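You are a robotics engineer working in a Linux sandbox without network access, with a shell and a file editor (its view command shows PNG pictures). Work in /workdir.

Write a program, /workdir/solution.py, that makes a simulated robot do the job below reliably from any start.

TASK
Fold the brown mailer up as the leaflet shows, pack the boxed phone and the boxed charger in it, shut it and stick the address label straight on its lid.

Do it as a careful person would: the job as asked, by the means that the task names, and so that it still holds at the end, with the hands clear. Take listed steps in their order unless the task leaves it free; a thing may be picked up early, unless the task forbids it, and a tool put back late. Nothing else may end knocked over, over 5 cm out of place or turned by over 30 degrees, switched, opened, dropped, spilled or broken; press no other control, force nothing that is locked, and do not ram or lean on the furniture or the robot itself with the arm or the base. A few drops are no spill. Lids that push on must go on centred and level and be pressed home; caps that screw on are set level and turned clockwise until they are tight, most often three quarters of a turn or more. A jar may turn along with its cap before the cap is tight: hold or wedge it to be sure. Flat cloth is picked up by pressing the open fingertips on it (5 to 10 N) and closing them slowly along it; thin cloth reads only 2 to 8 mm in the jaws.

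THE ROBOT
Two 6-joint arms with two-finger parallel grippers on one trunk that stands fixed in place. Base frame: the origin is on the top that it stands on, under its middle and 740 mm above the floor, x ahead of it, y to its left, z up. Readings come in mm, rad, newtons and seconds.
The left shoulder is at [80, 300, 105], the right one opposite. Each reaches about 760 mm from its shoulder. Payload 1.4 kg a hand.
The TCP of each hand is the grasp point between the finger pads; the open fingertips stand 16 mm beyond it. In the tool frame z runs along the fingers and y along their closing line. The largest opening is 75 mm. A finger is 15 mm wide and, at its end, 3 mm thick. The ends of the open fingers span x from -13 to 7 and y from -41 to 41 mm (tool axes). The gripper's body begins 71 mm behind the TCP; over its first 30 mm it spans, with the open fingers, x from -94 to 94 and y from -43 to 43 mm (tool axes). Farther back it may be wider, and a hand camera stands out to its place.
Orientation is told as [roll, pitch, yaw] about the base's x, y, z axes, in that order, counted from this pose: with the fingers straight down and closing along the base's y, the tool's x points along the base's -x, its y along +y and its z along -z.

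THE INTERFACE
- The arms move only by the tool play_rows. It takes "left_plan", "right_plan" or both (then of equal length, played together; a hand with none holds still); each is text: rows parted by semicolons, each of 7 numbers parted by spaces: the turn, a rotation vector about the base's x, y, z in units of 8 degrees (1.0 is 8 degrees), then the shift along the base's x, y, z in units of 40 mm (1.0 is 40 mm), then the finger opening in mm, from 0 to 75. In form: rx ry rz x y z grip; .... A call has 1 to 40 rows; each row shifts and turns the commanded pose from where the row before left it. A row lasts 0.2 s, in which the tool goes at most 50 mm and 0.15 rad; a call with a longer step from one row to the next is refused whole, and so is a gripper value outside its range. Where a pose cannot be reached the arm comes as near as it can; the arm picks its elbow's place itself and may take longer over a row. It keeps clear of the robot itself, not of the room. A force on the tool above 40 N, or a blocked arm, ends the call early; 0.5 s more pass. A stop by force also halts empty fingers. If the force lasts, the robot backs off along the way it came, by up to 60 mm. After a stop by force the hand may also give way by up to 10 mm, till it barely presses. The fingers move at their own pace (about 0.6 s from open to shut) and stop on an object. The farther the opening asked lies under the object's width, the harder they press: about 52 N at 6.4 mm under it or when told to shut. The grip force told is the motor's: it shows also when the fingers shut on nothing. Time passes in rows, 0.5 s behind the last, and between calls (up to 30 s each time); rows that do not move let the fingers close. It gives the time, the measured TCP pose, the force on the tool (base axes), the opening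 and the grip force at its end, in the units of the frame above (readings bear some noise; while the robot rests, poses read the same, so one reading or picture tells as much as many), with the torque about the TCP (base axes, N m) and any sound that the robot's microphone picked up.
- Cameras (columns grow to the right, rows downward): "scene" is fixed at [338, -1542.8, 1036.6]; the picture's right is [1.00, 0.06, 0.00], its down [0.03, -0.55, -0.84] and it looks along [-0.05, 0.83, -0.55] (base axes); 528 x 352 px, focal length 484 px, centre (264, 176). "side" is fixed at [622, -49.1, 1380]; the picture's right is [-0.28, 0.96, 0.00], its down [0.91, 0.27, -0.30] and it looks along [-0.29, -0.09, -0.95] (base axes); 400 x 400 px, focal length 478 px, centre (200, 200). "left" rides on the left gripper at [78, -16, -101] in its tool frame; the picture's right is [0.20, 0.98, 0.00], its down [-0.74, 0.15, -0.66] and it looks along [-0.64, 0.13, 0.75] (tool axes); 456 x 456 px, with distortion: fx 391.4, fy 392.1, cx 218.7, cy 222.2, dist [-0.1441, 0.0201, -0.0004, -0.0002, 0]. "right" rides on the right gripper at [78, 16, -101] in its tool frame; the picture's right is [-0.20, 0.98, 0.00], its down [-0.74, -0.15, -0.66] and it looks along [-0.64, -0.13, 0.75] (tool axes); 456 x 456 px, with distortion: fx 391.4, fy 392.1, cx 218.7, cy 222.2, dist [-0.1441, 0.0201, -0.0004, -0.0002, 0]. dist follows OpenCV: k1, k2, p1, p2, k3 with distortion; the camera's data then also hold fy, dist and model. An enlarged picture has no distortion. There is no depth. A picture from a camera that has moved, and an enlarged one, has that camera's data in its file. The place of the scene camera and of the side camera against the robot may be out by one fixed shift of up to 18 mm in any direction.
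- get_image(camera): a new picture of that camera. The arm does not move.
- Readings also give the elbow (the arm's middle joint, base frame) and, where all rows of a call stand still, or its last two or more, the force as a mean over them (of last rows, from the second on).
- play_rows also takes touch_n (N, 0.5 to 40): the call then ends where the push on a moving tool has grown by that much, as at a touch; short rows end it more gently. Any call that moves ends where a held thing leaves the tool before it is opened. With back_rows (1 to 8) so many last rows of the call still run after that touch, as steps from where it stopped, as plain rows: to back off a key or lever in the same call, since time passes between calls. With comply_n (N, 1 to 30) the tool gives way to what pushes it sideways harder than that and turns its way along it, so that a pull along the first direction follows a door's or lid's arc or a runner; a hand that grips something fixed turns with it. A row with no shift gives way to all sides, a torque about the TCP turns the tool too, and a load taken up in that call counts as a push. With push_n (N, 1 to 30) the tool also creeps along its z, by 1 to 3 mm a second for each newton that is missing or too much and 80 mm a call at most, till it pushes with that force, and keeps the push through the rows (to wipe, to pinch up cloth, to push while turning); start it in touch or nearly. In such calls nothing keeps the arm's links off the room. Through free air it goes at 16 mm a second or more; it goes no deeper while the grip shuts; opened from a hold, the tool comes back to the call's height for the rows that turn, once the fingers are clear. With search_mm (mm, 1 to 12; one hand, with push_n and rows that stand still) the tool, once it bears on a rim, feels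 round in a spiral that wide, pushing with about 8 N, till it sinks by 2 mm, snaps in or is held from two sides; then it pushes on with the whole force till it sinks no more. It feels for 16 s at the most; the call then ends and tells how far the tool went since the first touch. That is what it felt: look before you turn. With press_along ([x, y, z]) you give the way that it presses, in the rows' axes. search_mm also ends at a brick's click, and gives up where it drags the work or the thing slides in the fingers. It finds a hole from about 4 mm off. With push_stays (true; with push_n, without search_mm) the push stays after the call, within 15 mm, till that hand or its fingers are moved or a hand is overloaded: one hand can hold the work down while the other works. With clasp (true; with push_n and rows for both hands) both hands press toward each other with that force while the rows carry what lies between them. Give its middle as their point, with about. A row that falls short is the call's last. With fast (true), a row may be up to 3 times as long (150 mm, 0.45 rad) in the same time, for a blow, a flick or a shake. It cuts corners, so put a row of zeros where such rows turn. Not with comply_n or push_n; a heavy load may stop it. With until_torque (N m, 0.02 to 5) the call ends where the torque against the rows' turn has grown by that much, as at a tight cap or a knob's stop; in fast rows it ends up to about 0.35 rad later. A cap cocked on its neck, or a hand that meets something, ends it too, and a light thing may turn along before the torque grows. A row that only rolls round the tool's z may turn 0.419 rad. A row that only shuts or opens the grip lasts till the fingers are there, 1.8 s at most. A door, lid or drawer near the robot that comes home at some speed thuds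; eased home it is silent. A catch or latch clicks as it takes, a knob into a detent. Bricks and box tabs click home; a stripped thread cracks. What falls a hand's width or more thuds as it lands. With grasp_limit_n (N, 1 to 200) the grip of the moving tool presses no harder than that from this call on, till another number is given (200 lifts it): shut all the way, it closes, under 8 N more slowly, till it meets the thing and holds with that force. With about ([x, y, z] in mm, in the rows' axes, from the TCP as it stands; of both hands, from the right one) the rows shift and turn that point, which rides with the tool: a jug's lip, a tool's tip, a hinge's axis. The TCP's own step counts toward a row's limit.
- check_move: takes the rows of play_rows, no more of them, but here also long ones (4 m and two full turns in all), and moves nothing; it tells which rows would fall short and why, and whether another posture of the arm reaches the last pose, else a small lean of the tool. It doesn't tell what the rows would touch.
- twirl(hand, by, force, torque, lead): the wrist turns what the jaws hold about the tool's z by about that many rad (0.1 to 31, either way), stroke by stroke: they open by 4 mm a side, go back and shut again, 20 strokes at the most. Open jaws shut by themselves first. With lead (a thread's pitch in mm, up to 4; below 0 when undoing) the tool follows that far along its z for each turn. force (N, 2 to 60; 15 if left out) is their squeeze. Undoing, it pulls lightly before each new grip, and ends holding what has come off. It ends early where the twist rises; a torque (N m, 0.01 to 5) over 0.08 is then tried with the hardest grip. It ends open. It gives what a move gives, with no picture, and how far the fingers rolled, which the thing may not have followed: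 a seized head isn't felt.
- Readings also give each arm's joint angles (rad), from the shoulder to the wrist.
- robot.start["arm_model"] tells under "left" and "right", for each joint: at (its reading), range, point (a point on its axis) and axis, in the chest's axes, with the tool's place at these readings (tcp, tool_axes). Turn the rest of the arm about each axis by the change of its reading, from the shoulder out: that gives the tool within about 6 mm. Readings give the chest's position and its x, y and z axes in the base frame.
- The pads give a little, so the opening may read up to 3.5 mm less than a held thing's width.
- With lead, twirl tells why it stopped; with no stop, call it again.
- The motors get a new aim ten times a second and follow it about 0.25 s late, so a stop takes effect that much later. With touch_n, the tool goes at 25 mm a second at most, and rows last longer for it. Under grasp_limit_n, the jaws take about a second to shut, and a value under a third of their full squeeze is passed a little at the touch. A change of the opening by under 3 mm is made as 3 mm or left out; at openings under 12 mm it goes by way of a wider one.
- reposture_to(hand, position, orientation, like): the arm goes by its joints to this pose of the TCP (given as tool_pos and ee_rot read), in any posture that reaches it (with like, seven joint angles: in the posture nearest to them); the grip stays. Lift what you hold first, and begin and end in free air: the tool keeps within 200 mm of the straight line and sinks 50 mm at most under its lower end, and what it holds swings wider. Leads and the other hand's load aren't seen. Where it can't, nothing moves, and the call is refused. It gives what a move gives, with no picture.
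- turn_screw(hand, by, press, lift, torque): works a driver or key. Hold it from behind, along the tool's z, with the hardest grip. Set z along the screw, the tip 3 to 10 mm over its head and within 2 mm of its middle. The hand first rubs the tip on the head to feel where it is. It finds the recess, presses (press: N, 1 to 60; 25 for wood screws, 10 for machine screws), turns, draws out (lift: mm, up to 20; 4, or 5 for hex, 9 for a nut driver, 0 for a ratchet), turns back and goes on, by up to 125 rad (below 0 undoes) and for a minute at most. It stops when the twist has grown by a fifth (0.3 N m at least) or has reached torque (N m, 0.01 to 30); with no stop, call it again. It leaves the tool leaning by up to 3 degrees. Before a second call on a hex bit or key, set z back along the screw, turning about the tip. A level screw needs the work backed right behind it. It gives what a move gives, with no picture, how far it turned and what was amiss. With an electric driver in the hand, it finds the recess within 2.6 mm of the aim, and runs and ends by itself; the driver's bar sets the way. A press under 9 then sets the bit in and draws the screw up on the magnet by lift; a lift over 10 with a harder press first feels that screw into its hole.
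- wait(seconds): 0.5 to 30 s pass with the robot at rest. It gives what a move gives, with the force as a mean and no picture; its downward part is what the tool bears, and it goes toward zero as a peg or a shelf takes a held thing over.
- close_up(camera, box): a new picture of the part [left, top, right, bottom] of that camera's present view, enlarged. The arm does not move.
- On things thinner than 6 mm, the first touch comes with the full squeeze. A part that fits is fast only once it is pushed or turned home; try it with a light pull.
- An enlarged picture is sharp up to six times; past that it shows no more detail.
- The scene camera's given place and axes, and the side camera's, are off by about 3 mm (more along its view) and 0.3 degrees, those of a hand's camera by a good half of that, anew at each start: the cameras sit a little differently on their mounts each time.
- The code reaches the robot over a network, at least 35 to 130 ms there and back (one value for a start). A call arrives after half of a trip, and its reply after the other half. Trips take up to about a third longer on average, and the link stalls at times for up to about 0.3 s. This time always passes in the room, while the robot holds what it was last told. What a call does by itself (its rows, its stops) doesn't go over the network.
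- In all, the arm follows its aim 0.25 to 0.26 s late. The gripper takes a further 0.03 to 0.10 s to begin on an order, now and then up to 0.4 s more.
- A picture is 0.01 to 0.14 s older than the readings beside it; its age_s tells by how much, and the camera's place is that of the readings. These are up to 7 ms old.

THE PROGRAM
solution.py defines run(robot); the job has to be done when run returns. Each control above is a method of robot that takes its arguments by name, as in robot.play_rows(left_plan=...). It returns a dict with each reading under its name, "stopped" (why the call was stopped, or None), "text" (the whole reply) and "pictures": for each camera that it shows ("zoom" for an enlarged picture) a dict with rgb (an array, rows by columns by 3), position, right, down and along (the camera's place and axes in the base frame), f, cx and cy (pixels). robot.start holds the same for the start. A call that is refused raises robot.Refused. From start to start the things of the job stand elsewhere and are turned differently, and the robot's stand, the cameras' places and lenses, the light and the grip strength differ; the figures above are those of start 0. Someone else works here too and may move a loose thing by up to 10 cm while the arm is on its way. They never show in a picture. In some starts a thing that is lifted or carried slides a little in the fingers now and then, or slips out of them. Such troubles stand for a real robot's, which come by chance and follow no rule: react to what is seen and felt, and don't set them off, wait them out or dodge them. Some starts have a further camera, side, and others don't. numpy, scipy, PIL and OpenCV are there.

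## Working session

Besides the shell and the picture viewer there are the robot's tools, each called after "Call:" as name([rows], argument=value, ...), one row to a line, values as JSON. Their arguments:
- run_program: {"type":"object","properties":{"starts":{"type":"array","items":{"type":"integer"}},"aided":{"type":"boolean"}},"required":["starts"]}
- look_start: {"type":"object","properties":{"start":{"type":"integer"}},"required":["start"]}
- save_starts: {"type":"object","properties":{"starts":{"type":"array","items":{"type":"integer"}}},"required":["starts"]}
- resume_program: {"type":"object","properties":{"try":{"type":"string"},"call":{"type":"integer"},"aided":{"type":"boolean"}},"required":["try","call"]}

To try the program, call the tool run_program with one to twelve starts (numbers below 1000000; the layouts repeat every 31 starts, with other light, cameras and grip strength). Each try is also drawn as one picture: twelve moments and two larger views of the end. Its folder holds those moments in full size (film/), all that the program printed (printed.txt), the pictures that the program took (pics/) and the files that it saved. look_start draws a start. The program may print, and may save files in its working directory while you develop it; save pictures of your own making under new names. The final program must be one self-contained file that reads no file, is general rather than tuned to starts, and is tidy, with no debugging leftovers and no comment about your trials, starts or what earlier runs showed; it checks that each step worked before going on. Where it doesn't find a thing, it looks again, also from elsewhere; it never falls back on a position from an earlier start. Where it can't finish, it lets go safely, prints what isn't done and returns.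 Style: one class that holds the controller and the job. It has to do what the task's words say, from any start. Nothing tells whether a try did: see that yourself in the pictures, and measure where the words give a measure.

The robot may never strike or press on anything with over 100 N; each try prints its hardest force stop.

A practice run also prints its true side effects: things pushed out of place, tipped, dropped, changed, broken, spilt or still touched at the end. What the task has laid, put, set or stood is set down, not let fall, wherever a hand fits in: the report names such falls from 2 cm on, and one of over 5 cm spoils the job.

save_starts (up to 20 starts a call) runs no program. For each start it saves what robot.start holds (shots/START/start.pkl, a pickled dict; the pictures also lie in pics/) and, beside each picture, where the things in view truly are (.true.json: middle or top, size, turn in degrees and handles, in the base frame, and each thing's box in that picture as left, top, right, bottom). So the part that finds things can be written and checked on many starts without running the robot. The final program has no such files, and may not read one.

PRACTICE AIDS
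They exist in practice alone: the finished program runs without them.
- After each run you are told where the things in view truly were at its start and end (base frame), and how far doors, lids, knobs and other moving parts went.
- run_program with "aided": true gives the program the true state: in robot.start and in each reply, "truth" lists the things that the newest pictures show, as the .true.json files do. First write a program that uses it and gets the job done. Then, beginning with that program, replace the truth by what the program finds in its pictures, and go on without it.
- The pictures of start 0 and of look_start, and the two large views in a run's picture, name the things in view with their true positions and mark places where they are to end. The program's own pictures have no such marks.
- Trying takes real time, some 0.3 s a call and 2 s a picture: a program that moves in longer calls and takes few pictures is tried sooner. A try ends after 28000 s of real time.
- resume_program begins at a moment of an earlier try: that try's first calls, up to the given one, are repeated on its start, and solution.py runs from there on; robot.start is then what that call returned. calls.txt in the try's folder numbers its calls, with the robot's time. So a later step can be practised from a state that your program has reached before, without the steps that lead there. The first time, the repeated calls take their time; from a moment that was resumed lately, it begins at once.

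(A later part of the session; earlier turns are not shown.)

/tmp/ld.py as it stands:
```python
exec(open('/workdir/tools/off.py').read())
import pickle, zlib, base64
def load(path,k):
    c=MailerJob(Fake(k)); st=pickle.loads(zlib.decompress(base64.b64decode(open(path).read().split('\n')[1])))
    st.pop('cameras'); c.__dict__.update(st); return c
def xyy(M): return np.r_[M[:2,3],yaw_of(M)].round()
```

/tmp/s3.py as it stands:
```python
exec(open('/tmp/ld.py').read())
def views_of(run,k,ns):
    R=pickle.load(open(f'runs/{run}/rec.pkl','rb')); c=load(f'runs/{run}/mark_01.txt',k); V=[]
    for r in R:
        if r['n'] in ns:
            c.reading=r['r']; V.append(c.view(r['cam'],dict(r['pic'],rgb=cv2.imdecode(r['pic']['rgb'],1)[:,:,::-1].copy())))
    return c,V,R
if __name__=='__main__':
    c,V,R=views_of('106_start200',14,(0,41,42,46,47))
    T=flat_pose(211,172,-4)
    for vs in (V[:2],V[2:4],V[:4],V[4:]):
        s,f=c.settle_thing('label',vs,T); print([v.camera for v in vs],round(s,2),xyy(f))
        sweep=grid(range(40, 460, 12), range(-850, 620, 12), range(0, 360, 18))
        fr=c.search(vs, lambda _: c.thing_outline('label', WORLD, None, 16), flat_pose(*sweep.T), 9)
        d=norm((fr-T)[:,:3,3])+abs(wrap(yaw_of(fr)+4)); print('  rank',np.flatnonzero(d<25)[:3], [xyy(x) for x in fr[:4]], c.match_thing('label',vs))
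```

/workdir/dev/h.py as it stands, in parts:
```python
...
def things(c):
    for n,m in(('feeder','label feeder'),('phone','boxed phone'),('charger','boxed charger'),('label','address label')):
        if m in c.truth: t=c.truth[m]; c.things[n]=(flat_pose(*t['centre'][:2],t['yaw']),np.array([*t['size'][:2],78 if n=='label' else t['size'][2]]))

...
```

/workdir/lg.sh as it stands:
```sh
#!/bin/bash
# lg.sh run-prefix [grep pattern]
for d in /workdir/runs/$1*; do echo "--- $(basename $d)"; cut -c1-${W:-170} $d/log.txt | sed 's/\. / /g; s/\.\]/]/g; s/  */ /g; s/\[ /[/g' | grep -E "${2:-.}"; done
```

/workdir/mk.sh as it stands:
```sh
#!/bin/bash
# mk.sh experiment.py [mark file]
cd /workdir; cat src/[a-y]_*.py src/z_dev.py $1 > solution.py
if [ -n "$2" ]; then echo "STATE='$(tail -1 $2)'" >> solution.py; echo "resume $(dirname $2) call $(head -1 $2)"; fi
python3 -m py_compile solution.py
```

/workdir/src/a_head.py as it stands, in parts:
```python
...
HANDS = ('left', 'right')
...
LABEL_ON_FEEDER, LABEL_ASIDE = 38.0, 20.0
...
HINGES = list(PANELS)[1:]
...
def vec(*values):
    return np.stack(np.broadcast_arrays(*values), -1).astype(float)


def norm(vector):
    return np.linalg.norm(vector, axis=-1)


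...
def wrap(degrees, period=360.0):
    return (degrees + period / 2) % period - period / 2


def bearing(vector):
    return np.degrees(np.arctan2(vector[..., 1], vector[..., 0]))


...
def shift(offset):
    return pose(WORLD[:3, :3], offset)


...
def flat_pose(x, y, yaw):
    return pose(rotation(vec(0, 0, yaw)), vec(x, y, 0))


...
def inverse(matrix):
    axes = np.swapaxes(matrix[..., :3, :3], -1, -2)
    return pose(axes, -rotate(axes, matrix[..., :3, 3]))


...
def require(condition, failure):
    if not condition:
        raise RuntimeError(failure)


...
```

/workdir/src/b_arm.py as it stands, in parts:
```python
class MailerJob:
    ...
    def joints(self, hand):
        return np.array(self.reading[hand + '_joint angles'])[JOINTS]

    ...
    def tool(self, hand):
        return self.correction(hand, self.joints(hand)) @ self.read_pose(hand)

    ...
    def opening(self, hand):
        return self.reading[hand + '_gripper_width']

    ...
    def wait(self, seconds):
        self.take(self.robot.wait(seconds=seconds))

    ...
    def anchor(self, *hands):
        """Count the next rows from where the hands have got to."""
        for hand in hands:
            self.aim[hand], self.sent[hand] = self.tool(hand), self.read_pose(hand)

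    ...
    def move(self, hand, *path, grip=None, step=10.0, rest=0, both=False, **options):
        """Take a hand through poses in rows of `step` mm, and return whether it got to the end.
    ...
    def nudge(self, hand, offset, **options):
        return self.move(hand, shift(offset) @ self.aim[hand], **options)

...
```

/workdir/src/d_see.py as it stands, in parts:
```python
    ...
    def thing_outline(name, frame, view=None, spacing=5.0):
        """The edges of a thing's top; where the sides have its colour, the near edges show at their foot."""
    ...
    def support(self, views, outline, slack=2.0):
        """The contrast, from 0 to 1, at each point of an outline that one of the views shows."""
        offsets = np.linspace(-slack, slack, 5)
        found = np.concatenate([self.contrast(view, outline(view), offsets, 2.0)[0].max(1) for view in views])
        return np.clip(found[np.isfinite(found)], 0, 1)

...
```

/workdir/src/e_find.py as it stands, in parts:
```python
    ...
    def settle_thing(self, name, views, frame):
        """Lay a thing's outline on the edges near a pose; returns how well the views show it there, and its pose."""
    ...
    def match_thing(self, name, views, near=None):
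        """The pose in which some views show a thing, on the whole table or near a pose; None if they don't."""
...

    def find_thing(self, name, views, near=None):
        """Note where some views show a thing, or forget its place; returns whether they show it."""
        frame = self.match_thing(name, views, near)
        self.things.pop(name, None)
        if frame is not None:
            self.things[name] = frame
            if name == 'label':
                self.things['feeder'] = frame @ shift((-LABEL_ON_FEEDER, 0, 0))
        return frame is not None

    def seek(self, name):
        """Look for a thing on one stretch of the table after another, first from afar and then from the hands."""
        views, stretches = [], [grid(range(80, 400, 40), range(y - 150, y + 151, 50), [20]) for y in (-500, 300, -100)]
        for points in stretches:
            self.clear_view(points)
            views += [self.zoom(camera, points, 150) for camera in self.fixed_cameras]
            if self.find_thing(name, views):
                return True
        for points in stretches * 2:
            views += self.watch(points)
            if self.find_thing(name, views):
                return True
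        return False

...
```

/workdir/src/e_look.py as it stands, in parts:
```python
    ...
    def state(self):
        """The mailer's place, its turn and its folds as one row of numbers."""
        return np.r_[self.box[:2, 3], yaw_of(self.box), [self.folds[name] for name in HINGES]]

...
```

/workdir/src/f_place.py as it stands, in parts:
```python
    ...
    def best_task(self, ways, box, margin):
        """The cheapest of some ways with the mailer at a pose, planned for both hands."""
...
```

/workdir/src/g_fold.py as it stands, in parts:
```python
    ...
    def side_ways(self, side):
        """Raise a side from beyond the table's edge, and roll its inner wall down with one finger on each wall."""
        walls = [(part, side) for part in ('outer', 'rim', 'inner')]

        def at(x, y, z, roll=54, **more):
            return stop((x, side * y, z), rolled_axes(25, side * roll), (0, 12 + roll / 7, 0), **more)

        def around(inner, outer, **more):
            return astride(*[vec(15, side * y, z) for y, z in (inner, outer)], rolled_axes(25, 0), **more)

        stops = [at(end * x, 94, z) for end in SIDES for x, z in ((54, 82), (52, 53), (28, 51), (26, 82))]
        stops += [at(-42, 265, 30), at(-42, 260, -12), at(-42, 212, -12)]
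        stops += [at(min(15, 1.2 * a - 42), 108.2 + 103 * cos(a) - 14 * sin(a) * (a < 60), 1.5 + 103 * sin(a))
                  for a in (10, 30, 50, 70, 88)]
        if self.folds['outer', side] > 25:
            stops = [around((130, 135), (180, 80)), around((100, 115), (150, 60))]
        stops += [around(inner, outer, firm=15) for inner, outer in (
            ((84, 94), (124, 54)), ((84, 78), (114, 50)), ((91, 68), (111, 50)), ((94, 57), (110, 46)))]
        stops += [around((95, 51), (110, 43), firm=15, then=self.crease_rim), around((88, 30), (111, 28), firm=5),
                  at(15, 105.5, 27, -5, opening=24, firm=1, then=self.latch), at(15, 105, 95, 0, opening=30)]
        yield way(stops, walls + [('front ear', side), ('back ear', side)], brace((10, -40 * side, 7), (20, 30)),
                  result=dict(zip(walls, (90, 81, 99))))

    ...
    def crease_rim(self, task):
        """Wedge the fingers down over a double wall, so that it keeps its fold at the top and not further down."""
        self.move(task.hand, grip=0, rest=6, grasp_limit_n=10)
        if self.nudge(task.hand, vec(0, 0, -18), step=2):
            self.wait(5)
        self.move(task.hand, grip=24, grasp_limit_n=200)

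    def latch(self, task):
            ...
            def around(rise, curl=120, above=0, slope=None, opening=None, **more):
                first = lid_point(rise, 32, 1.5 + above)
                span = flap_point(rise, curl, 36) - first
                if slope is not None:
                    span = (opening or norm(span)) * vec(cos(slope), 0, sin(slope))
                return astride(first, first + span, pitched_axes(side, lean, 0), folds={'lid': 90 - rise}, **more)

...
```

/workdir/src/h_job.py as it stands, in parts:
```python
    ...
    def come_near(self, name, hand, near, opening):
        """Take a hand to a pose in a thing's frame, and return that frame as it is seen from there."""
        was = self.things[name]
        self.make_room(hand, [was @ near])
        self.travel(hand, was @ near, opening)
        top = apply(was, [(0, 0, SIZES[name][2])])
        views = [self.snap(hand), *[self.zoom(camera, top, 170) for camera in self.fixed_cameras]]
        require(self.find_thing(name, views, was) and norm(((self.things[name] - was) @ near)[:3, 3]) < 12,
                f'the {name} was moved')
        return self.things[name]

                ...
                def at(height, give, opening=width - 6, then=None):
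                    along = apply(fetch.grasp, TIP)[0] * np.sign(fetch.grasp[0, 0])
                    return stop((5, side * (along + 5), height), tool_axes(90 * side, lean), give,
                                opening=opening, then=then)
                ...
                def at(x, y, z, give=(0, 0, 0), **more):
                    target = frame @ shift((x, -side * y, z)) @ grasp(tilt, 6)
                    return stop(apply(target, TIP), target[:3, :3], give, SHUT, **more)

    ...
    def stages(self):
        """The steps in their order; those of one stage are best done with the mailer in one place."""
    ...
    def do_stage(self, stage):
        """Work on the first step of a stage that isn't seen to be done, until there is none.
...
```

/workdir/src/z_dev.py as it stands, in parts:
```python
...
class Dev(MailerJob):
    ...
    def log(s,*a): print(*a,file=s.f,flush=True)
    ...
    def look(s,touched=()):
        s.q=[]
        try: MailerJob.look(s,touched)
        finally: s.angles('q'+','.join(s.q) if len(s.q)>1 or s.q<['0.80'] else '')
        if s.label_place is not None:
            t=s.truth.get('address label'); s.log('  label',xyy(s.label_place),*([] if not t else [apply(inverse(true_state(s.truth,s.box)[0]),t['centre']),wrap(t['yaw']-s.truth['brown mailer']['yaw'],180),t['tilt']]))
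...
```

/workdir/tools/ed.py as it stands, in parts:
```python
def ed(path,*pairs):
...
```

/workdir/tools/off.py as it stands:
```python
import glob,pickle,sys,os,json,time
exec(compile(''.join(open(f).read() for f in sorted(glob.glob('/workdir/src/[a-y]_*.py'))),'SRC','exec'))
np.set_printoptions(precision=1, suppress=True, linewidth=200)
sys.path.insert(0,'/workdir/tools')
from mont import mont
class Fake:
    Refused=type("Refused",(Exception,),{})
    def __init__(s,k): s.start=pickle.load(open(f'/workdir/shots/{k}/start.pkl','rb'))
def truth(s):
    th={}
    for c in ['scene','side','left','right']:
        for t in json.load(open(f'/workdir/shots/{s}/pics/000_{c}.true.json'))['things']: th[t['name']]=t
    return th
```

```bash
cd /workdir; cat > /tmp/e1.py <<'E'
exec(open('/workdir/tools/ed.py').read())
ed('src/g_fold.py',
('''        if self.folds['outer', side] > 25:''','''                  at(15, 105.5, 27'''),
'''        tips = [((84, 94), (124, 54)), ((84, 78), (114, 50)), ((91, 68), (111, 50)), ((94, 57), (110, 46)),
                ((95, 51), (110, 43))]
        if self.folds['outer', side] > 25:
            stops = [around((160, 130), (203, 69)), around((120, 86), (163, 25)), around((97, 97), (140, 36))]
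            tips = [((84, 90), (122, 44)), ((80, 72), (113, 42)), ((80, 52), (111, 40)), ((90, 46), (110, 38))]
        stops += [around(inner, outer, firm=15) for inner, outer in tips]
        stops[-1].then = self.crease_rim
        stops += [around((88, 30), (111, 28), firm=5),
''',
'''        if self.nudge(task.hand, vec(0, 0, -18), step=2):
            self.wait(5)
        self.move(task.hand, grip=24, grasp_limit_n=200)
''','''        on_wall = self.opening(task.hand) > 3
        if on_wall and self.nudge(task.hand, vec(0, 0, -18), step=2):
            self.wait(5)
        self.move(task.hand, grip=24, grasp_limit_n=200)
        require(on_wall, 'the fingers slipped off the side wall')
''')
ed('src/h_job.py',
('''        require(self.find_thing(name, views, was) and''','''        return self.things[name]'''),
'''        if not self.find_thing(name, views, was):
            frame = self.settle_thing(name, views, was)[1]
            in_sight = self.support(views, lambda view: self.thing_outline(name, frame, view))
            require(len(in_sight) > 15 and in_sight.mean() > 0.7, f'the {name} is not where it was')
            self.place_thing(name, frame)
        require(norm(((self.things[name] - was) @ near)[:3, 3]) < 12, f'the {name} was moved')
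''')
ed('src/e_find.py',
('''    def find_thing(self''','''    def seek(self'''),
'''    def place_thing(self, name, frame):
        self.things[name] = frame
        if name == 'label':
            self.things['feeder'] = frame @ shift((-LABEL_ON_FEEDER, 0, 0))

    def find_thing(self, name, views, near=None):
        """Note where some views show a thing, or forget its place; returns whether they show it."""
        frame = self.match_thing(name, views, near)
        self.things.pop(name, None)
        if frame is not None:
            self.place_thing(name, frame)
        return frame is not None

''')
E
cat tools/ed.py; python3 /tmp/e1.py; sed -n '/def side_ways/,/def roll/p' src/g_fold.py; sed -n '1,/def stages/p' src/h_job.py
```

```text
def ed(path,*pairs):
    p='/workdir/src/'+path; s=open(p).read()
    for a,b in zip(pairs[::2],pairs[1::2]):
        if isinstance(a,tuple):
            i=s.index(a[0]); j=s.index(a[1],i) if a[1] else len(s); s=s[:i]+b+s[j:]
        else:
            assert s.count(a)>=1,(path,a); s=s.replace(a,b)
    open(p,'w').write(s)
    def side_ways(self, side):
        """Raise a side from beyond the table's edge, and roll its inner wall down with one finger on each wall."""
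        walls = [(part, side) for part in ('outer', 'rim', 'inner')]

        def at(x, y, z, roll=54, **more):
            return stop((x, side * y, z), rolled_axes(25, side * roll), (0, 12 + roll / 7, 0), **more)

        def around(inner, outer, **more):
            return astride(*[vec(15, side * y, z) for y, z in (inner, outer)], rolled_axes(25, 0), **more)

        stops = [at(end * x, 94, z) for end in SIDES for x, z in ((54, 82), (52, 53), (28, 51), (26, 82))]
        stops += [at(-42, 265, 30), at(-42, 260, -12), at(-42, 212, -12)]
        stops += [at(min(15, 1.2 * a - 42), 108.2 + 103 * cos(a) - 14 * sin(a) * (a < 60), 1.5 + 103 * sin(a))
                  for a in (10, 30, 50, 70, 88)]
        if self.folds['outer', side] > 25:
            stops = [around((130, 135), (180, 80)), around((100, 115), (150, 60))]
        stops += [around(inner, outer, firm=15) for inner, outer in (
            ((84, 94), (124, 54)), ((84, 78), (114, 50)), ((91, 68), (111, 50)), ((94, 57), (110, 46)))]
        stops += [around((95, 51), (110, 43), firm=15, then=self.crease_rim), around((88, 30), (111, 28), firm=5),
                  at(15, 105.5, 27, -5, opening=24, firm=1, then=self.latch), at(15, 105, 95, 0, opening=30)]
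        yield way(stops, walls + [('front ear', side), ('back ear', side)], brace((10, -40 * side, 7), (20, 30)),
                  result=dict(zip(walls, (90, 81, 99))))

    def roll(self, side, task):

    # ---------------------------------------------------------------- packing and labelling

    def best_grasp(self, name, hand, grasps, opening, offsets):
        """Which of some grasps on a thing suits a hand best, also when shifted by each offset, and its cost.

        The earlier grasps are preferred.
        """
        if name not in self.things:
            return None, np.inf
        poses = self.things[name] @ shift([(0, 0, 0), *offsets])[:, None] @ grasps
        costs = self.trouble(hand, poses, np.array(self.room_blocks([name])), opening, margin=4).max(0)
        costs += np.arange(len(grasps)) / 5
        best = costs.argmin()
        return Record(grasp=grasps[best], balls=self.balls_at(hand, poses[0, best], opening)), costs[best]

    def come_near(self, name, hand, near, opening):
        """Take a hand to a pose in a thing's frame, and return that frame as it is seen from there."""
        was = self.things[name]
        self.make_room(hand, [was @ near])
        self.travel(hand, was @ near, opening)
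        top = apply(was, [(0, 0, SIZES[name][2])])
        views = [self.snap(hand), *[self.zoom(camera, top, 170) for camera in self.fixed_cameras]]
        require(self.find_thing(name, views, was) and norm(((self.things[name] - was) @ near)[:3, 3]) < 12,
                f'the {name} was moved')
        return self.things[name]

    def take_up(self, name, task, centres, radius):
        """Note that a hand holds a thing, which some balls in the thing's frame stand for."""
        grasp = task.way.fetch.grasp
        self.held = Record(name=name, hand=task.hand, way=task.way, origin=self.things.pop(name) @ grasp,
                           load=vec(*apply(inverse(grasp), centres).T, radius))

    def pack_ways(self, name):
        """Set a boxed thing across the mailer's floor, or on the phone."""
        base, width = CARD + SIZES['phone'][2] * (name != 'phone'), SIZES[name][1]
        for hand, lean in product(HANDS, (0, -10, 10, -20, 20, 30, 40)):
            roll, along, end = grid((0, -10, 10), (10, 0, 20, -10), SIDES).T
            grasps = tip_pose(tool_axes(90 - 90 * end, lean, roll), vec(along * end, 0, 5))
            fetch, cost = self.best_grasp(name, hand, grasps, width + 19, [(0, 0, 55)])
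            for side in SIDES if cost < 2 * GOOD else ():
                def at(height, give, opening=width - 6, then=None):
                    along = apply(fetch.grasp, TIP)[0] * np.sign(fetch.grasp[0, 0])
                    return stop((5, side * (along + 5), height), tool_axes(90 * side, lean), give,
                                opening=opening, then=then)
                stops = [at(95, (10, 12, 0)), at(62, (4, 6, 0)), at(base + 8, (0, 0, 0), then=self.set_down),
                         at(base + 28, (2, 3, 0), width + 12), at(80, (10, 12, 0), width + 12)]
                yield way(stops, LID[2:], cost=cost + abs(lean) / 14, hands=[hand], fetch=fetch, loose=True)

    def pick_up(self, name, task):
        """Take a boxed thing by its long sides."""
        hand, grasp, (length, width, _) = task.hand, task.way.fetch.grasp, SIZES[name]
        goal = self.come_near(name, hand, raised(backed(grasp, 25), 25), width + 19) @ grasp
        if self.move(hand, backed(goal, 25), goal, step=8) and self.strain(hand, goal, 8, within=1.5):
            self.move(hand, grip=width - 6, rest=2)
        if self.grasps(hand, name):
            self.take_up(name, task, vec(np.linspace(-0.5, 0.5, 5) * (length - width / 2), 0, 9), width / 2)
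        self.move(hand, backed(goal, 25), raised(backed(goal, 25), 35), step=8,
                  grip=None if self.held else width + 19)
        require(self.held, f'the fingers missed the {name}')

    def set_down(self, task):
        """Lower the held thing until it is borne, and let go of it."""
        require(self.held, 'the hand is empty')
        self.move(task.hand, rest=3, push_n=3, press_along=[0, 0, -1])
        name, self.held = self.held.name, None
        self.finished.add(name)
        self.move(task.hand, grip=SIZES[name][1] + 12)

    def pack(self, name, task):
        if not self.held:
            self.pick_up(name, task)
        self.follow(task)

    def find_again(self, name):
        """Find a thing that has been lost from sight; one that has slipped into the mailer may stay there."""
        require(self.seek(name), f'the {name} was not found')
        corners = apply(inverse(self.box) @ self.things[name], grid((-0.5, 0.5), (-0.5, 0.5), [0]) * SIZES[name])
        if name != 'label' and (abs(corners[:, :2]) < (70, 106)).all():
            self.finished.add(name)
            del self.things[name]

    def label_ways(self):
        """Lay the label on the lid from the end that the fingers hold; the other hand sticks it down."""
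        for hand, side, slant in product(HANDS, SIDES, (0, 20)):
            def grasp(tilt, height):
                axes = rotation((0, 0, -side * slant)) @ axes_along(vec(0, side * cos(tilt), -sin(tilt)), (-1, 0, 0))
                return tip_pose(axes, vec(36, -16 * side, height), (0, 0, 16))

            grasps = np.array([grasp(tilt, 73) for tilt in range(25, 50, 5)])
            fetch, cost = self.best_grasp('label', hand, grasps, 26, [(25, -25 * side, 5), PEEL[-1]])
            for tilt, yaw in product((28, 40), (0, 180)) if cost < 2 * GOOD else ():
                frame = flat_pose(0, LABEL_ASIDE, yaw) @ shift((0, 0, 66))

                def at(x, y, z, give=(0, 0, 0), **more):
                    target = frame @ shift((x, -side * y, z)) @ grasp(tilt, 6)
                    return stop(apply(target, TIP), target[:3, :3], give, SHUT, **more)

                hang = 46 * sin(tilt)
                stops = [at(0, 0, 75, (15, 15, 15)),
                         at(0, 0, hang + 12, firm=8, then=partial(self.straighten, grasp(0, 66), frame)),
                         at(0, 0, hang + 6, firm=8), at(0, 0, hang - 8, firm=8),
                         at(0, 2, 0, firm=8, then=self.stick), at(0, 2, 5, opening=12, firm=1),
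                         at(24, 32, 11, opening=12, firm=1), at(24, 32, 35, (10, 10, 10), opening=12)]
                hold = brace(apply(frame, (-18, 8 * side, 4)), (6, 6), force=5, skip=['lid'], start=4)
                yield way(stops, ['lid'], hold, cost + tilt / 14 - 2 + slant / 20, hands=[hand], fetch=fetch)

    def straighten(self, grasp, goal, task):
        """See how the label lies in the fingers, and shift the stops that lay it on to make up for that."""
        frame, goal = self.tool(task.hand) @ inverse(grasp), task.box @ goal
        points = apply(frame, grid((-0.5, 0.5), (-0.5, 0.5), [1]) * SIZES['stuck label'])
        views = [self.zoom(camera, points) for camera in self.fixed_cameras]
        for attempt in range(3):
            views = [view for view in views if unit(apply(inverse(frame), view.eye[:3, 3]) - (0, 0, 66))[2] > 0.45]
            support, seen = self.settle_thing('stuck label', views, frame) if views else (0, frame)
            if support > 0.45:
                task.poses[:] = goal @ inverse(seen) @ frame @ inverse(goal) @ task.poses
                break
            views += self.watch(points) if attempt < 2 else []

    def stick(self, task):
        self.held = None
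        with suppress(RuntimeError):
            self.set_hold(task)

    def label(self, task):
        """Pinch the label where it overhangs the feeder, peel it off, and lay it on."""
        if not self.held:
            hand, grasp = task.hand, task.way.fetch.grasp
            frame = self.come_near('label', hand, shift(vec(25, np.copysign(25, grasp[1, 3]), 5)) @ grasp, 30)
            self.move(hand, frame @ grasp, step=6)
            self.strain(hand, frame @ grasp, 8, within=1)
            self.move(hand, grip=0, rest=2)
            self.move(hand, *frame @ shift(PEEL) @ grasp, step=4)
            self.take_up('label', task, [(-20, 0, 70), (15, 0, 70)], 38)
        self.follow(task)

    def rub_ways(self):
        """Press the label down from end to end."""
        frame = flat_pose(0, LABEL_ASIDE, 0) if self.label_place is None else self.label_place
        for camera, lean in product(range(0, 360, 90), (0, 20)):
            opening = 0 if camera % 180 else 30
            stops = [stop(apply(frame, (x, 0, z)), tool_axes(camera, lean), (0, 10, 25), opening=opening)
                     for x in range(-36, 37, 18) for z in (76, 59, 76)]
            stops[-1].then = lambda task: self.finished.add('rubbing')
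            yield way([stop(stops[0].place + (0, 0, 30), stops[0].axes, (10, 10, 25)), *stops], ['lid'],
                      cost=lean / 10 + camera % 180 / 45)

    # ---------------------------------------------------------------- the job

    def stages(self):Traceback (most recent call last):
  File "/tmp/e1.py", line 2, in <module>
    ed('src/g_fold.py',
    ~~^^^^^^^^^^^^^^^^^
    ('''        if self.folds['outer', side] > 25:''','''                  at(15, 105.5, 27'''),
    ^^^^^^^^^^^^^^^^^^^^^^^^^^^^^^^^^^^^^^^^^^^^^^^^^^^^^^^^^^^^^^^^^^^^^^^^^^^^^^^^^^^^^^^^^^^^
    ...<16 lines>...
            require(on_wall, 'the fingers slipped off the side wall')
            ^^^^^^^^^^^^^^^^^^^^^^^^^^^^^^^^^^^^^^^^^^^^^^^^^^^^^^^^^
    ''')
    ^^^^
  File "<string>", line 2, in ed
FileNotFoundError: [Errno 2] No such file or directory: '/workdir/src/src/g_fold.py'
```

```bash
cd /workdir; for d in runs/109_*; do echo "-- $d"; awk '/^== /{p=($3=="stick"||$3=="press")} p' $d/log.txt | sed 's/\. / /g; s/\.\]/]/g; s/  */ /g; s/\[ /[/g' | grep -E "at #|in hand|label \[|SETB| do " | cut -c1-110; done | grep -v "^-- runs/109_start244"
```

```text
-- runs/109_start222
 at #527 1195s True [-0.7 1.1 -0 
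#532 1206s do r cost 0.5/0.0 hold [-18 28 70] z [0.2 -0.1 -1 ]
 in hand #539 1213s ['side'] 0.9 [1.4 -2.4 0 ]
 label [-2.6 18.1 -1.2] [-2.3 17.7 64 ] -1.0 2
#561 1246s do r cost 0.0/0.0
 label [-2.5 18.2 -1.3] [-2.3 17.7 64 ] -1.0 2
-- runs/109_start231
 at #524 1226s True [-0.3 0.5 0.1
#528 1236s do r cost 4.2/4.2 hold [-18 31 70] z [0 0 -1]
 in hand #534 1242s ['side', 'scene'] 0.86 [-0.3 -1.1 0.6]
 label [0.3 20.2 -5.9] [0.2 21.4 64 ] -6.0 2
#551 1274s do l cost 0.0/0.0
 label [0.4 20.2 -5.9] [-0.6 20.8 64 ] -6.0 2
-- runs/109_start232
 at #542 1264s True [1.1 1.4 -0.1
#547 1275s do r cost 0.2/0.0 hold [-18 28 70] z [0.2 -0.1 -1 ]
 in hand #553 1282s ['side'] 0.92 [2.1 -2.5 2.1]
 label [-0.7 19.4 -3 ] [-0.7 20.2 64 ] -2.0 2
#569 1310s do r cost 0.0/0.0
 label [-1 19.3 -2.8] [-0.7 20.2 64 ] -2.0 2
-- runs/109_start233
 at #672 1566s False 
 SETBACK #672 1566s RuntimeError('the label was moved') attempt:1903>label:2071>label:1839>come_near:1733>requ
 -> True #681 1584s label [0.3 0.4 -0.3]
 at #684 1591s False 
 SETBACK #684 1591s RuntimeError('the label was moved') attempt:1903>label:2071>label:1839>come_near:1733>requ
 -> True #691 1602s label [0.4 0.2 -0.4]
 at #694 1609s False 
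 SETBACK #694 1609s RuntimeError('the label was moved') attempt:1903>label:2071>label:1839>come_near:1733>requ
 -> True #702 1620s label [0.3 0.4 -0.4]
-- runs/109_start234
 at #612 1514s True [-0.4 0.9 -1.4
#617 1525s do l cost 0.5/0.2 hold [-18 12 70] z [0.1 0.2 -1 ]
 in hand #621 1531s ['scene'] 0.92 [-1.1 -1.5 0.1]
 label [-1.2 21.2 -2 ] [0.2 23.3 64 ] 0.0 2
#636 1560s do l cost 0.0/0.0
 label [-0.7 23.6 -0.4] [0.2 23.3 64 ] 0.0 2
-- runs/109_start241
 at #564 1272s True [-1 0.3 0.5
#570 1284s do r cost 2.1/0.0 hold [-18 28 70] z [0.2 -0 -1 ]
 in hand #576 1290s ['side', 'scene'] 0.88 [2.1 -3.4 1 ]
 label [-1.6 19.5 -1.2] [-1.8 19.1 64 ] -1.0 2
#593 1325s do r cost 0.0/0.0
 label [-1.4 19.6 -1.4] [-1.8 19.1 64 ] -1.0 2
-- runs/109_start242
 at #538 1189s True [-0.6 1.8 -0.4
#543 1199s do r cost 4.2/4.2 hold [-18 31 70] z [0 0 -1]
 in hand #548 1204s ['side'] 0.81 [-4.2 -3.7 6.5]
 label [-1.2 18.7 -4.7] [-1.5 19.7 64 ] -4.0 2
#565 1234s do l cost 0.0/0.0
 label [-0.8 18.9 -4.5] [-1.5 19.7 64 ] -4.0 2
-- runs/109_start243
 at #547 1158s True [-0.2 0.4 0.3
#553 1169s do r cost 0.2/0.0 hold [-18 28 70] z [0.1 -0.2 -1 ]
 in hand #561 1180s ['side', 'scene'] 0.92 [1.3 1.3 0.9]
 label [0.8 18.5 -1.4] [1.3 17.8 64 ] -2.0 2
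#578 1210s do r cost 0.0/0.0
 label [1 18.4 -1.4] [1.3 17.8 64 ] -2.0 2
-- runs/109_start245
 at #592 1361s True [0.5 1.5 -0.2
#596 1371s do l cost 0.0/0.0 hold [-18 12 70] z [0 0 -1]
 in hand #602 1379s ['side', 'scene'] 0.88 [-1.4 -0.1 -1.3]
 label [-2.8 21.8 -0.1] [-4.3 23.4 64 ] 1.0 2
#621 1410s do r cost 0.0/0.0
 label [-3 21.7 -0 ] [-4.3 23.4 64 ] 1.0 2
-- runs/109_start246
 at #586 1330s True [0.3 2.2 0.3
#590 1340s do r cost 4.0/0.0 hold [-18 28 70] z [0.2 -0.1 -1 ]
 in hand #596 1346s ['side', 'scene'] 0.92 [-1.3 -1.6 2.1]
 label [-1 17.2 -1.2] [-1.3 17.2 64 ] -2.0 2
#615 1376s do r cost 0.0/0.0
 label [-0.9 17.2 -1.3] [-1.3 17.2 64 ] -2.0 2
-- runs/109_start247
 at #484 1127s False 
 SETBACK #484 1127s RuntimeError('the label was moved') attempt:1903>label:2071>label:1839>come_near:1733>requ
 -> True #494 1142s label [0.8 1.6 0 ]
 at #499 1154s True [0.8 1.3 0.2
#503 1165s do r cost 4.4/4.2 hold [-18 28 70] z [0.2 -0.1 -1 ]
 in hand #510 1172s ['side', 'scene'] 0.9 [1.6 1.8 3.5]
 label [-0.7 20.3 -2.3] [-1 20.2 64 ] -2.0 2
#526 1201s do l cost 0.0/0.0
 label [-0.3 20.3 -2.4] [-1 20.2 64 ] -2.0 2
```

```bash
cd /workdir; sed -i "s#'src/#'#" /tmp/e1.py; python3 /tmp/e1.py; cat > /tmp/t3.py <<'E'
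exec(open('/tmp/s3.py').read().split("if __name__")[0])
np.set_printoptions(precision=1,suppress=True,linewidth=200)
import glob,re
for run in sorted(glob.glob('runs/10[69]_*')):
    L=open(run+'/log.txt').read(); m=re.findall(r'do (\w) cost (\S+).*\n.*in hand #(\d+).*\] (\S+) \[(.*)\]',L)
    if not m: continue
    h,cost,n,q,d=m[-1]; hand='left' if h=='l' else 'right'; fin=re.findall(r'label \[.*\] \[.*\] (\S+)',L)
    R=pickle.load(open(f'{run}/rec.pkl','rb')); c=load(f'{run}/mark_01.txt',0)
    r=[r for r in R if r['n']==int(n)][0]; c.reading=r['r']; T=inverse(r['box'])@c.tool(hand)
    print(run[5:],h,cost,'inhand',d.split()[-1],'toolyaw',round(wrap(bearing(T[:3,0]),180),1),'xz',round(np.degrees(T[2,0]),1),'z',T[:3,2].round(2).tolist(),'J',np.degrees(c.joints(hand)).round(),'final',fin[-1:] )
E
python3 /tmp/t3.py
```

```text
106_start195 r 0.9/0.0 inhand 1.4 toolyaw -0.2 xz 0.1 z [0.0, 0.88, -0.47] J [-15. -14. 145.   2.  42.  55.] final ['-2.0']
106_start197 r 0.2/0.0 inhand 1.2 toolyaw -0.2 xz 0.4 z [-0.0, 0.88, -0.48] J [ -5. -11. 144.   2.  45.  54.] final ['-1.0']
106_start199 l 4.4/4.2 inhand 0. toolyaw -20.5 xz 0.0 z [-0.31, -0.83, -0.47] J [ 56.  -1. 139. -20.  71. -98.] final ['-2.0']
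106_start201 r 0.2/0.0 inhand 0.3 toolyaw -0.1 xz -0.1 z [0.0, 0.88, -0.47] J [12. 28. 92. 54. 27.  6.] final []
106_start205 l 4.3/4.2 inhand -7.1 toolyaw 20.3 xz 0.2 z [0.31, -0.83, -0.47] J [ 36.  -8. 146. -20.  88.  90.] final ['1.0']
106_start206 r 1.1/0.9 inhand 2.7 toolyaw 0.2 xz -0.1 z [-0.0, 0.77, -0.64] J [12. 36. 72. 80. 41. -4.] final ['-3.0']
106_start208 r 4.5/4.2 inhand 2.4 toolyaw -19.7 xz -0.1 z [0.3, 0.83, -0.47] J [ 9. 37. 78. 68. 28. -6.] final ['-1.0']
106_start209 l 1.0/0.9 inhand -2.1 toolyaw 0.2 xz 0.2 z [0.0, -0.77, -0.64] J [ 23.   0. 123.  10.  66.  66.] final ['2.0']
109_start222 r 0.5/0.0 inhand 0. toolyaw 0.4 xz 0.2 z [-0.01, 0.88, -0.47] J [ 10.  -6. 141.  -6.  50.  63.] final ['-1.0']
109_start231 r 4.2/4.2 inhand 0.6 toolyaw -19.8 xz 0.2 z [0.3, 0.83, -0.47] J [ 45.  -7. 144. -19. 101.  95.] final ['-6.0']
109_start232 r 0.2/0.0 inhand 2.1 toolyaw -0.1 xz 0.4 z [-0.0, 0.88, -0.47] J [-16. -17. 145.  20.  33.  37.] final ['-2.0']
109_start234 l 0.5/0.2 inhand 0.1 toolyaw -0.1 xz 0.1 z [-0.0, -0.88, -0.47] J [ 25.  -3. 140. -15.  53.  71.] final ['0.0']
109_start241 r 2.1/0.0 inhand 1. toolyaw 0.1 xz 0.3 z [-0.0, 0.88, -0.47] J [ -2. -14. 147.  -3.  50.  62.] final ['-1.0']
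109_start242 r 4.2/4.2 inhand 6.5 toolyaw -19.9 xz 0.0 z [0.3, 0.83, -0.47] J [ 20.  21. 103.  33.  34.  28.] final ['-4.0']
109_start245 l 0.0/0.0 inhand -1.3 toolyaw -0.1 xz 0.1 z [-0.0, -0.88, -0.47] J [34. 47. 63. 54. 28. 16.] final ['1.0']
109_start246 r 4.0/0.0 inhand 2.1 toolyaw 0.0 xz 0.5 z [-0.0, 0.88, -0.47] J [ -3. -22. 151.   1.  46.  56.] final ['-2.0']
109_start247 r 4.4/4.2 inhand 3.5 toolyaw -20.2 xz -0.0 z [0.3, 0.83, -0.47] J [21. 26. 97. 38. 28. 25.] final ['-2.0']
```

```bash
cd /workdir; cat > dev/y6.py <<'E'
PEEK=1; TRIES=2; LAST=7
def exp(c):
    c.k=6; c.step=None; c.anchor(*HANDS); c.grip={h:c.opening(h) for h in HANDS}
    c.box=flat_pose(292,-282,149); c.folds.update({('outer',-1):50,('rim',-1):60,('inner',-1):30}); c.last_seen=c.state(); c.look(HINGES)
    S=[s for s in c.stages() if s[-1].name.startswith('roll') and s[-1].run.args[0]==-1][0]
    c.do_stage(S[-1:])
E
./mk.sh dev/y6.py runs/109_start244/mark_07.txt; sed -n 280,285p runs/109_start244/calls.txt; cat > /tmp/t4.py <<'E'
exec(open('/tmp/ld.py').read())
c=load('runs/109_start244/mark_07.txt',27); c.box=flat_pose(292,-282,149)
for o in (0,50):
    c.folds.update({('outer',-1):o,('rim',-1):o,('inner',-1):o/2})
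    t=c.best_task(list(c.side_ways(-1)),c.box,5); print(t.cost,t.hand)
E
python3 /tmp/t4.py
```

```text
resume runs/109_start244 call 205
280 615.2 s play_rows
281 617.8 s play_rows
282 617.9 s close_up
283 618.0 s close_up
284 621.8 s play_rows
285 624.4 s play_rows
45.65661609035321 left
0.749030612244898 left
```

Call:
resume_program(try="runs/109_start244", call=283, aided=true)

```text
start 244: the program ran to its end; ended at 757 s after 94 calls; force stops 4, the hardest at 43 N; side effects: none; picture: runs/111_start244/film.png
truly, at the start (base frame, mm): brown mailer middle [271.0, -250.0, 2.0], turned 60.0 degrees; boxed phone middle [275.0, -595.0, 9.0], turned 94.0 degrees; brown mailer inside top [268.0, -248.0, 3.0], turned 60.0 degrees; boxed charger middle [164.0, -541.0, 10.0], turned 96.0 degrees; address label middle [354.0, 88.0, 75.0], turned 89.0 degrees; brown mailer front wall middle [357.0, -298.0, 2.0], turned to 0.0 degrees (shut 90.0, open 0.0); brown mailer right front ear middle [422.0, -180.0, 2.0], turned to -0.0 degrees (shut 90.0, open 0.0); brown mailer left front ear middle [289.0, -415.0, 2.0], turned to -0.0 degrees (shut 90.0, open 0.0); brown mailer right outer wall middle [340.0, -128.0, 2.0], turned to 0.0 degrees (shut 90.0, open 0.0); brown mailer right wall top middle [358.0, -97.0, 2.0], turned to 0.0 degrees (shut 90.0, open 0.0); label feeder middle [316.0, 89.0, 38.0], turned 89.0 degrees; brown mailer left outer wall middle [202.0, -371.0, 2.0], turned to 0.0 degrees (shut 90.0, open 0.0); brown mailer right inner wall middle [374.0, -67.0, 2.0], turned to 0.0 degrees (shut 90.0, open 0.0); brown mailer back wall middle [186.0, -201.0, 2.0], turned to -0.0 degrees (shut 90.0, open 0.0); brown mailer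 left wall top middle [185.0, -402.0, 2.0], turned to 0.0 degrees (shut 90.0, open 0.0); brown mailer right back ear middle [254.0, -85.0, 2.0], turned to 0.0 degrees (shut 90.0, open 0.0)
truly, at the end (base frame, mm): brown mailer middle [291.0, -282.0, 2.0], turned -121.0 degrees; boxed phone middle [275.0, -595.0, 9.0], turned 94.0 degrees; brown mailer inside top [294.0, -284.0, 3.0], turned -121.0 degrees; boxed charger middle [164.0, -541.0, 10.0], turned 96.0 degrees; address label middle [354.0, 88.0, 75.0], turned 89.0 degrees; brown mailer right lid wing middle [319.0, -440.0, 120.0], turned to 0.1 degrees (shut 90.0, open 0.0); label feeder middle [316.0, 89.0, 38.0], turned 89.0 degrees; brown mailer right back ear middle [300.0, -436.0, 31.0], turned to -41.1 degrees (shut 90.0, open 0.0); brown mailer tuck flap middle [424.0, -362.0, 196.0], turned to -1.1 degrees (shut 90.0, open 0.0); brown mailer right inner wall middle [184.0, -462.0, 2.0], turned to -0.0 degrees (shut 90.0, open 0.0); brown mailer lid middle [380.0, -335.0, 119.0], turned to -31.2 degrees (shut 90.0, open 0.0); brown mailer right wall top middle [201.0, -432.0, 2.0], turned to 0.0 degrees (shut 90.0, open 0.0); brown mailer right outer wall middle [219.0, -403.0, 2.0], turned to 0.2 degrees (shut 90.0, open 0.0); brown mailer right front ear middle [151.0, -346.0, 32.0], turned to -44.6 degrees (shut 90.0, open 0.0); brown mailer back wall middle [349.0, -317.0, 33.0], turned to 88.0 degrees (shut 90.0, open 0.0); brown mailer front wall middle [234.0, -248.0, 33.0], turned to 90.7 degrees (shut 90.0, open 0.0)
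truly, parts that move: brown mailer front wall turns from 90 (shut) to 0 (open) degrees: 0 at the start, 0 to 92 on the way, 90.7 at the end; brown mailer right front ear turns from 90 (shut) to 0 (open) degrees: -0 at the start, -45 to -0 on the way, -44.6 at the end; brown mailer left front ear turns from 90 (shut) to 0 (open) degrees: -0 at the start, -0 to 93 on the way, 89.6 at the end; brown mailer right outer wall turns from 90 (shut) to 0 (open) degrees: 0 at the start, 0 to 0.3 on the way, 0.2 at the end; brown mailer right wall top turns from 90 (shut) to 0 (open) degrees: 0 at the start, -0.1 to 0 on the way, 0 at the end; brown mailer left outer wall turns from 90 (shut) to 0 (open) degrees: 0 at the start, 0 to 90.4 on the way, 89.6 at the end; brown mailer right inner wall turns from 90 (shut) to 0 (open) degrees: 0 at the start, -0.1 to 0 on the way, -0 at the end; brown mailer back wall turns from 90 (shut) to 0 (open) degrees: -0 at the start, -0 to 89.9 on the way, 88 at the end
```

```bash
cd /workdir; W=220 ./lg.sh 111
```

```text
--- 111_start244
 T#208 619s [292 -282 149] front=91 back=85 o-=0(+52) r-=-0(+44) i-=-0(+25)
== 7 roll a side wall in #209 625s
#209 625s do l cost 0.7/0.0 hold [30 40 7] z [0 0 -1]
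 hold F [2.3 -1.4 21.3]
 #220 644s s3 l[14 -102 67] lag[1 -2 -2] F[5 -2 -1] w60 fe-=89 o-=75 r-=66 i-=11 be-=87
 #223 646s s4 l[14 -96 59] lag[3 -4 -7] F[-0 -1 2] w45 o-=88 r-=73 be-=89
 #226 649s s5 l[14 -94 47] lag[5 -6 -8] F[-2 0 6] w32 o-=90 r-=98 i-=26
 >> #227 650s stopped in row 2 (left hand): the held thing left the tool
 #233 663s s6 l[12 -98 29] lag[7 -6 -11] F[2 -2 12] w24 box[-1 2 -0] i-=61
 #237 667s s7 l[12 -98 29] lag[7 -4 -1] F[-0 -2 -3] w21 r-=95 i-=67
 >> #244 675s heard: click, click
 #246 676s s8 l[15 -107 20] lag[1 1 -1] F[1 -1 2] w24 back=88 r-=80 i-=99
 T#252 687s [291 -282 149] back=88 fe-=90 be-=90 o-=90 r-=80 i-=99
#252 687s do l cost 1.0/0.0 hold [30 40 7] z [0 0 -1]
 hold F [2.7 -1.4 21.5]
 #263 707s s3 l[16 -102 68] lag[-2 -0 -2] F[4 -1 -0] w60 
 #265 709s s4 l[15 -96 57] lag[-2 -0 -1] F[5 -1 -0] w45 
 #267 711s s5 l[14 -95 46] lag[-0 -1 -1] F[1 -1 0] w32 
 #274 725s s6 l[16 -100 39] lag[-1 1 -13] F[-1 1 1] w24 
 #278 729s s7 l[14 -100 30] lag[-1 -2 1] F[-1 1 1] w24 
 latch [-105 29] F-1 w24.1 | [-105 29] F-1 w24.1 | [-103 27] F13 w9.0 | [-104 27] F8 w9.7 | [-105 18] F10 w10.1 | [-107 10] F1 w24.1 | [-106 31] F-1 w24.1 r-=82 | [-103 28] F10 w9.1 | [
 #293 746s s8 l[15 -107 9] lag[-1 1 0] F[-0 0 2] w24 
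 T#299 757s [291 -282 149] r-=84 i-=96
EXC KeyboardInterrupt() exp:2130>do_stage:1940>attempt:2114>attempt:1915>roll:1624>follow:2101
end #299 757s real 248 cpu 10
```

```bash
cd /workdir; grep -h "heard" runs/10[69]_*/log.txt | sed 's/.*heard/heard/' | sort | uniq -c; grep "^== " runs/109_start231/log.txt | tail -4; cat > dev/y5.py <<'E'
PEEK=2; TRIES=2; LAST=17
def exp(c):
    c.k=16; c.step=None; c.do_stage([*c.stages()][-1][3:4])
E
./mk.sh dev/y5.py runs/109_start231/mark_17.txt; sed -n '/def set_hold/,/def follow/p' src/f_place.py
```

```text
     45 heard: click, click
      3 heard: thud, thud
      1 heard: thud, thud, thud
== 15 pack the charger #441 1057s
== 16 shut the lid #460 1088s
== 17 stick the label on #519 1216s
== 18 press the label down #551 1274s
resume runs/109_start231 call 519
    def set_hold(self, task):
        """Bring the other hand to its hold; the push is raised in steps, since it overshoots."""
        hand, force = OTHER[task.hand], task.way.hold.force
        self.travel(hand, backed(task.hold, 60), 0)
        require(task.way.hold.start or self.in_place(), 'the mailer was moved')
        require(self.move(hand, task.hold, step=10), 'the holding hand was stopped')
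        for push in range(min(force, 7), force + 1, 7) if force else ():
            if not self.press(hand, push, 5):
                self.press(hand, push / 2)
                break
            if norm(self.force(hand)) > 23:
                break

    def lift_hold(self, task):
        if task.way.hold and norm((self.tool(OTHER[task.hand]) - task.hold)[:3, 3]) < 40:
            self.withdraw(OTHER[task.hand], 60)

    def follow(self, task):
```

```bash
cd /workdir; grep -B3 -A1 "thud" runs/10[69]_*/log.txt | cut -c1-140 | sed 's/\. / /g; s/\.\]/]/g; s/  */ /g; s/\[ /[/g'
```

```text
runs/106_start201/log.txt- T#507 1180s [340 -70 10] 
runs/106_start201/log.txt-== 16 shut the lid #508 1183s
runs/106_start201/log.txt-#508 1183s do l cost 4.3/2.3 hold [-70 0 36] z [0.6 0 -0.8]
runs/106_start201/log.txt: >> #511 1197s heard: thud, thud, thud
runs/106_start201/log.txt- T#527 1230s q0.00,0.00,0.00 [389 187 -56] err [-47 -257 66] lid=-34(+73)
--
runs/106_start202/log.txt- T#536 1186s [367 -105 22] 
runs/106_start202/log.txt-== 16 shut the lid #537 1189s
runs/106_start202/log.txt-#537 1189s do l cost 3.6/2.3 hold [-70 -0 36] z [0.6 -0 -0.8]
runs/106_start202/log.txt: >> #540 1203s heard: thud, thud
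runs/106_start202/log.txt- T#558 1237s q0.00,0.26,0.00 [477 -17 -10] err [-110 -88 32] TILT 141 lid=-44(+83)
--
runs/106_start203/log.txt- T#474 1121s [367 -111 33] 
runs/106_start203/log.txt-== 16 shut the lid #475 1124s
runs/106_start203/log.txt-#475 1124s do l cost 3.9/2.3 hold [-70 -0 36] z [0.6 -0 -0.8]
runs/106_start203/log.txt: >> #479 1138s heard: thud, thud
runs/106_start203/log.txt- T#495 1180s q0.00,0.00,0.00 [437 -173 98] err [-70 63 -64] TILT 90 lid=-38(+77)
--
runs/106_start204/log.txt- T#483 1164s [371 -90 26] 
runs/106_start204/log.txt-== 16 shut the lid #484 1167s
runs/106_start204/log.txt-#484 1167s do l cost 3.0/2.3 hold [-70 0 36] z [0.6 0 -0.8]
runs/106_start204/log.txt: >> #487 1181s heard: thud, thud
runs/106_start204/log.txt- T#500 1211s q0.00,0.03,0.00 [400 7 -15] err [-30 -95 41] lid=-40(+79)
```

Call:
resume_program(try="runs/109_start231", call=519, aided=true)

```text
start 231: the program ran to its end; ended at 1275 s after 63 calls; force stops 0; side effects: none; picture: runs/112_start231/film.png
truly, at the start (base frame, mm): brown mailer middle [238.0, -233.0, 2.0], turned 96.0 degrees; boxed phone middle [268.0, -674.0, 9.0], turned 109.0 degrees; brown mailer inside top [234.0, -234.0, 3.0], turned 96.0 degrees; boxed charger middle [148.0, -605.0, 10.0], turned -168.0 degrees; address label middle [211.0, 172.0, 75.0], turned 86.0 degrees; brown mailer left front ear middle [349.0, -357.0, 2.0], turned to -0.0 degrees (shut 90.0, open 0.0); brown mailer front wall middle [336.0, -223.0, 2.0], turned to 0.0 degrees (shut 90.0, open 0.0); brown mailer left outer wall middle [253.0, -373.0, 2.0], turned to 0.0 degrees (shut 90.0, open 0.0); brown mailer left wall top middle [257.0, -407.0, 2.0], turned to 0.0 degrees (shut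 90.0, open 0.0); brown mailer left inner wall middle [260.0, -441.0, 2.0], turned to 0.0 degrees (shut 90.0, open 0.0); brown mailer right front ear middle [320.0, -89.0, 2.0], turned to -0.0 degrees (shut 90.0, open 0.0); label feeder middle [173.0, 174.0, 38.0], turned 86.0 degrees; brown mailer left back ear middle [156.0, -378.0, 2.0], turned to 0.0 degrees (shut 90.0, open 0.0); brown mailer back wall middle [141.0, -244.0, 2.0], turned to -0.0 degrees (shut 90.0, open 0.0); brown mailer right outer wall middle [224.0, -94.0, 2.0], turned to 0.0 degrees (shut 90.0, open 0.0); brown mailer right wall top middle [220.0, -59.0, 2.0], turned to 0.0 degrees (shut 90.0, open 0.0)
truly, at the end (base frame, mm): brown mailer middle [328.0, 23.0, 2.0], turned 53.0 degrees; boxed phone middle [328.0, 19.0, 12.0], turned -126.0 degrees; brown mailer inside top [325.0, 25.0, 3.0], turned 53.0 degrees; boxed charger middle [330.0, 20.0, 31.0], turned -127.0 degrees; address label middle [339.0, 40.0, 64.0], turned 47.0 degrees; brown mailer right wall top middle [391.0, 107.0, 65.0], turned to 82.4 degrees (shut 90.0, open 0.0); brown mailer right back ear middle [362.0, 129.0, 31.0], turned to 89.6 degrees (shut 90.0, open 0.0); brown mailer right outer wall middle [393.0, 109.0, 33.0], turned to 89.6 degrees (shut 90.0, open 0.0); brown mailer right inner wall middle [389.0, 104.0, 34.0], turned to 96.9 degrees (shut 90.0, open 0.0); brown mailer right lid wing middle [384.0, 98.0, 39.0], turned to 97.2 degrees (shut 90.0, open 0.0); brown mailer right front ear middle [420.0, 85.0, 32.0], turned to 89.6 degrees (shut 90.0, open 0.0); brown mailer back wall middle [275.0, 63.0, 33.0], turned to 90.6 degrees (shut 90.0, open 0.0); label feeder middle [173.0, 174.0, 38.0],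 turned 86.0 degrees; brown mailer lid middle [327.0, 24.0, 62.0], turned to 91.5 degrees (shut 90.0, open 0.0); brown mailer tuck flap middle [378.0, -15.0, 32.0], turned to 88.1 degrees (shut 90.0, open 0.0); brown mailer front wall middle [381.0, -17.0, 33.0], turned to 89.7 degrees (shut 90.0, open 0.0)
truly, parts that move: brown mailer left front ear turns from 90 (shut) to 0 (open) degrees: -0 at the start, -73.4 to 157 on the way, 89.6 at the end; brown mailer front wall turns from 90 (shut) to 0 (open) degrees: 0 at the start, 0 to 159.5 on the way, 89.7 at the end; brown mailer left outer wall turns from 90 (shut) to 0 (open) degrees: 0 at the start, -0.1 to 90.5 on the way, 89.6 at the end; brown mailer left wall top turns from 90 (shut) to 0 (open) degrees: 0 at the start, 0 to 100 on the way, 81.9 at the end; brown mailer left inner wall turns from 90 (shut) to 0 (open) degrees: 0 at the start, 0 to 111.3 on the way, 97.4 at the end; brown mailer right front ear turns from 90 (shut) to 0 (open) degrees: -0 at the start, -73.4 to 161.2 on the way, 89.6 at the end; brown mailer left back ear turns from 90 (shut) to 0 (open) degrees: 0 at the start, -73.1 to 147.1 on the way, 89.6 at the end; brown mailer back wall turns from 90 (shut) to 0 (open) degrees: -0 at the start, -0.1 to 160.5 on the way, 90.6 at the end
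```

```bash
cd /workdir; W=200 ./lg.sh 112
```

```text
--- 112_start231
== 17 stick the label on #520 1218s
 #523 1224s mv l[-96 205 290] lag[1 -2 0] F[1 0 -2] w0 L[-183 47 75] 33 t0
 #526 1228s mv r[-109 51 79] lag[3 -1 -1] F[0 0 2] w30 L[-183 47 75] 33 t0
 #529 1229s mv r[-107 51 78] lag[-0 -1 -0] F[-1 -1 1] w30 L[-183 47 75] 33 t0
 at #532 1229s True [-0 0.5 0.1
 #535 1232s mv r[-140 52 72] lag[-1 1 1] F[1 0 2] w30 L[-183 47 75] 33 t0
 #538 1233s mv r[-140 53 72] lag[-2 2 1] F[2 -3 -0] w30 L[-183 47 75] 33 t0
 #541 1234s mv r[-142 55 74] lag[-1 1 0] F[2 -3 1] w30 L[-183 47 75] 33 t0
 #544 1235s mv r[-141 55 74] lag[-1 -0 -0] F[1 -0 2] w30 L[-183 47 75] 33 t0
 #547 1237s mv r[-143 55 74] lag[0 -1 -1] F[1 0 1] w0 L[-187 53 81] 27 t8
 #550 1242s mv r[-110 73 143] lag[-2 0 0] F[0 -4 -0] w0 L[-153 62 142] 38 t46
#550 1242s do r cost 4.2/4.2 hold [-18 31 70] z [0 0 -1]
 in hand #556 1248s ['side', 'scene'] 0.88 [-0 -2.1 1.1]
 #558 1248s s1 r[38 3 108] lag[-1 0 -1] F[1 -1 2] w0 L[-3 18 103] 1 t32
 #561 1250s s2 r[39 5 100] lag[-1 -0 -1] F[-0 -2 0] w0 L[-2 20 95] 0 t31
 #564 1251s s3 r[39 5 86] lag[-1 -0 -2] F[0 -1 1] w0 L[-2 20 81] 0 t31
 hold F [1.5 -0.1 5.7]
 #570 1260s s4 r[38 0 69] lag[-0 2 2] F[0 -2 1] w0 L[-2 20 72] -5 t11
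 #573 1262s s5 r[39 3 78] lag[-1 -0 -0] F[-0 0 -3] w12 L[-3 21 76] -6 t14
 #576 1265s s6 r[64 -27 84] lag[-2 -1 -2] F[-1 2 1] w12 L[-1 20 66] -6 t4
 T#582 1275s [328 23 -37] w-=97(+18)
 label [-0.5 19.2 -5.7] [-1.4 20.2 64 ] -6.0 2
end #582 1275s real 92 cpu 6
```

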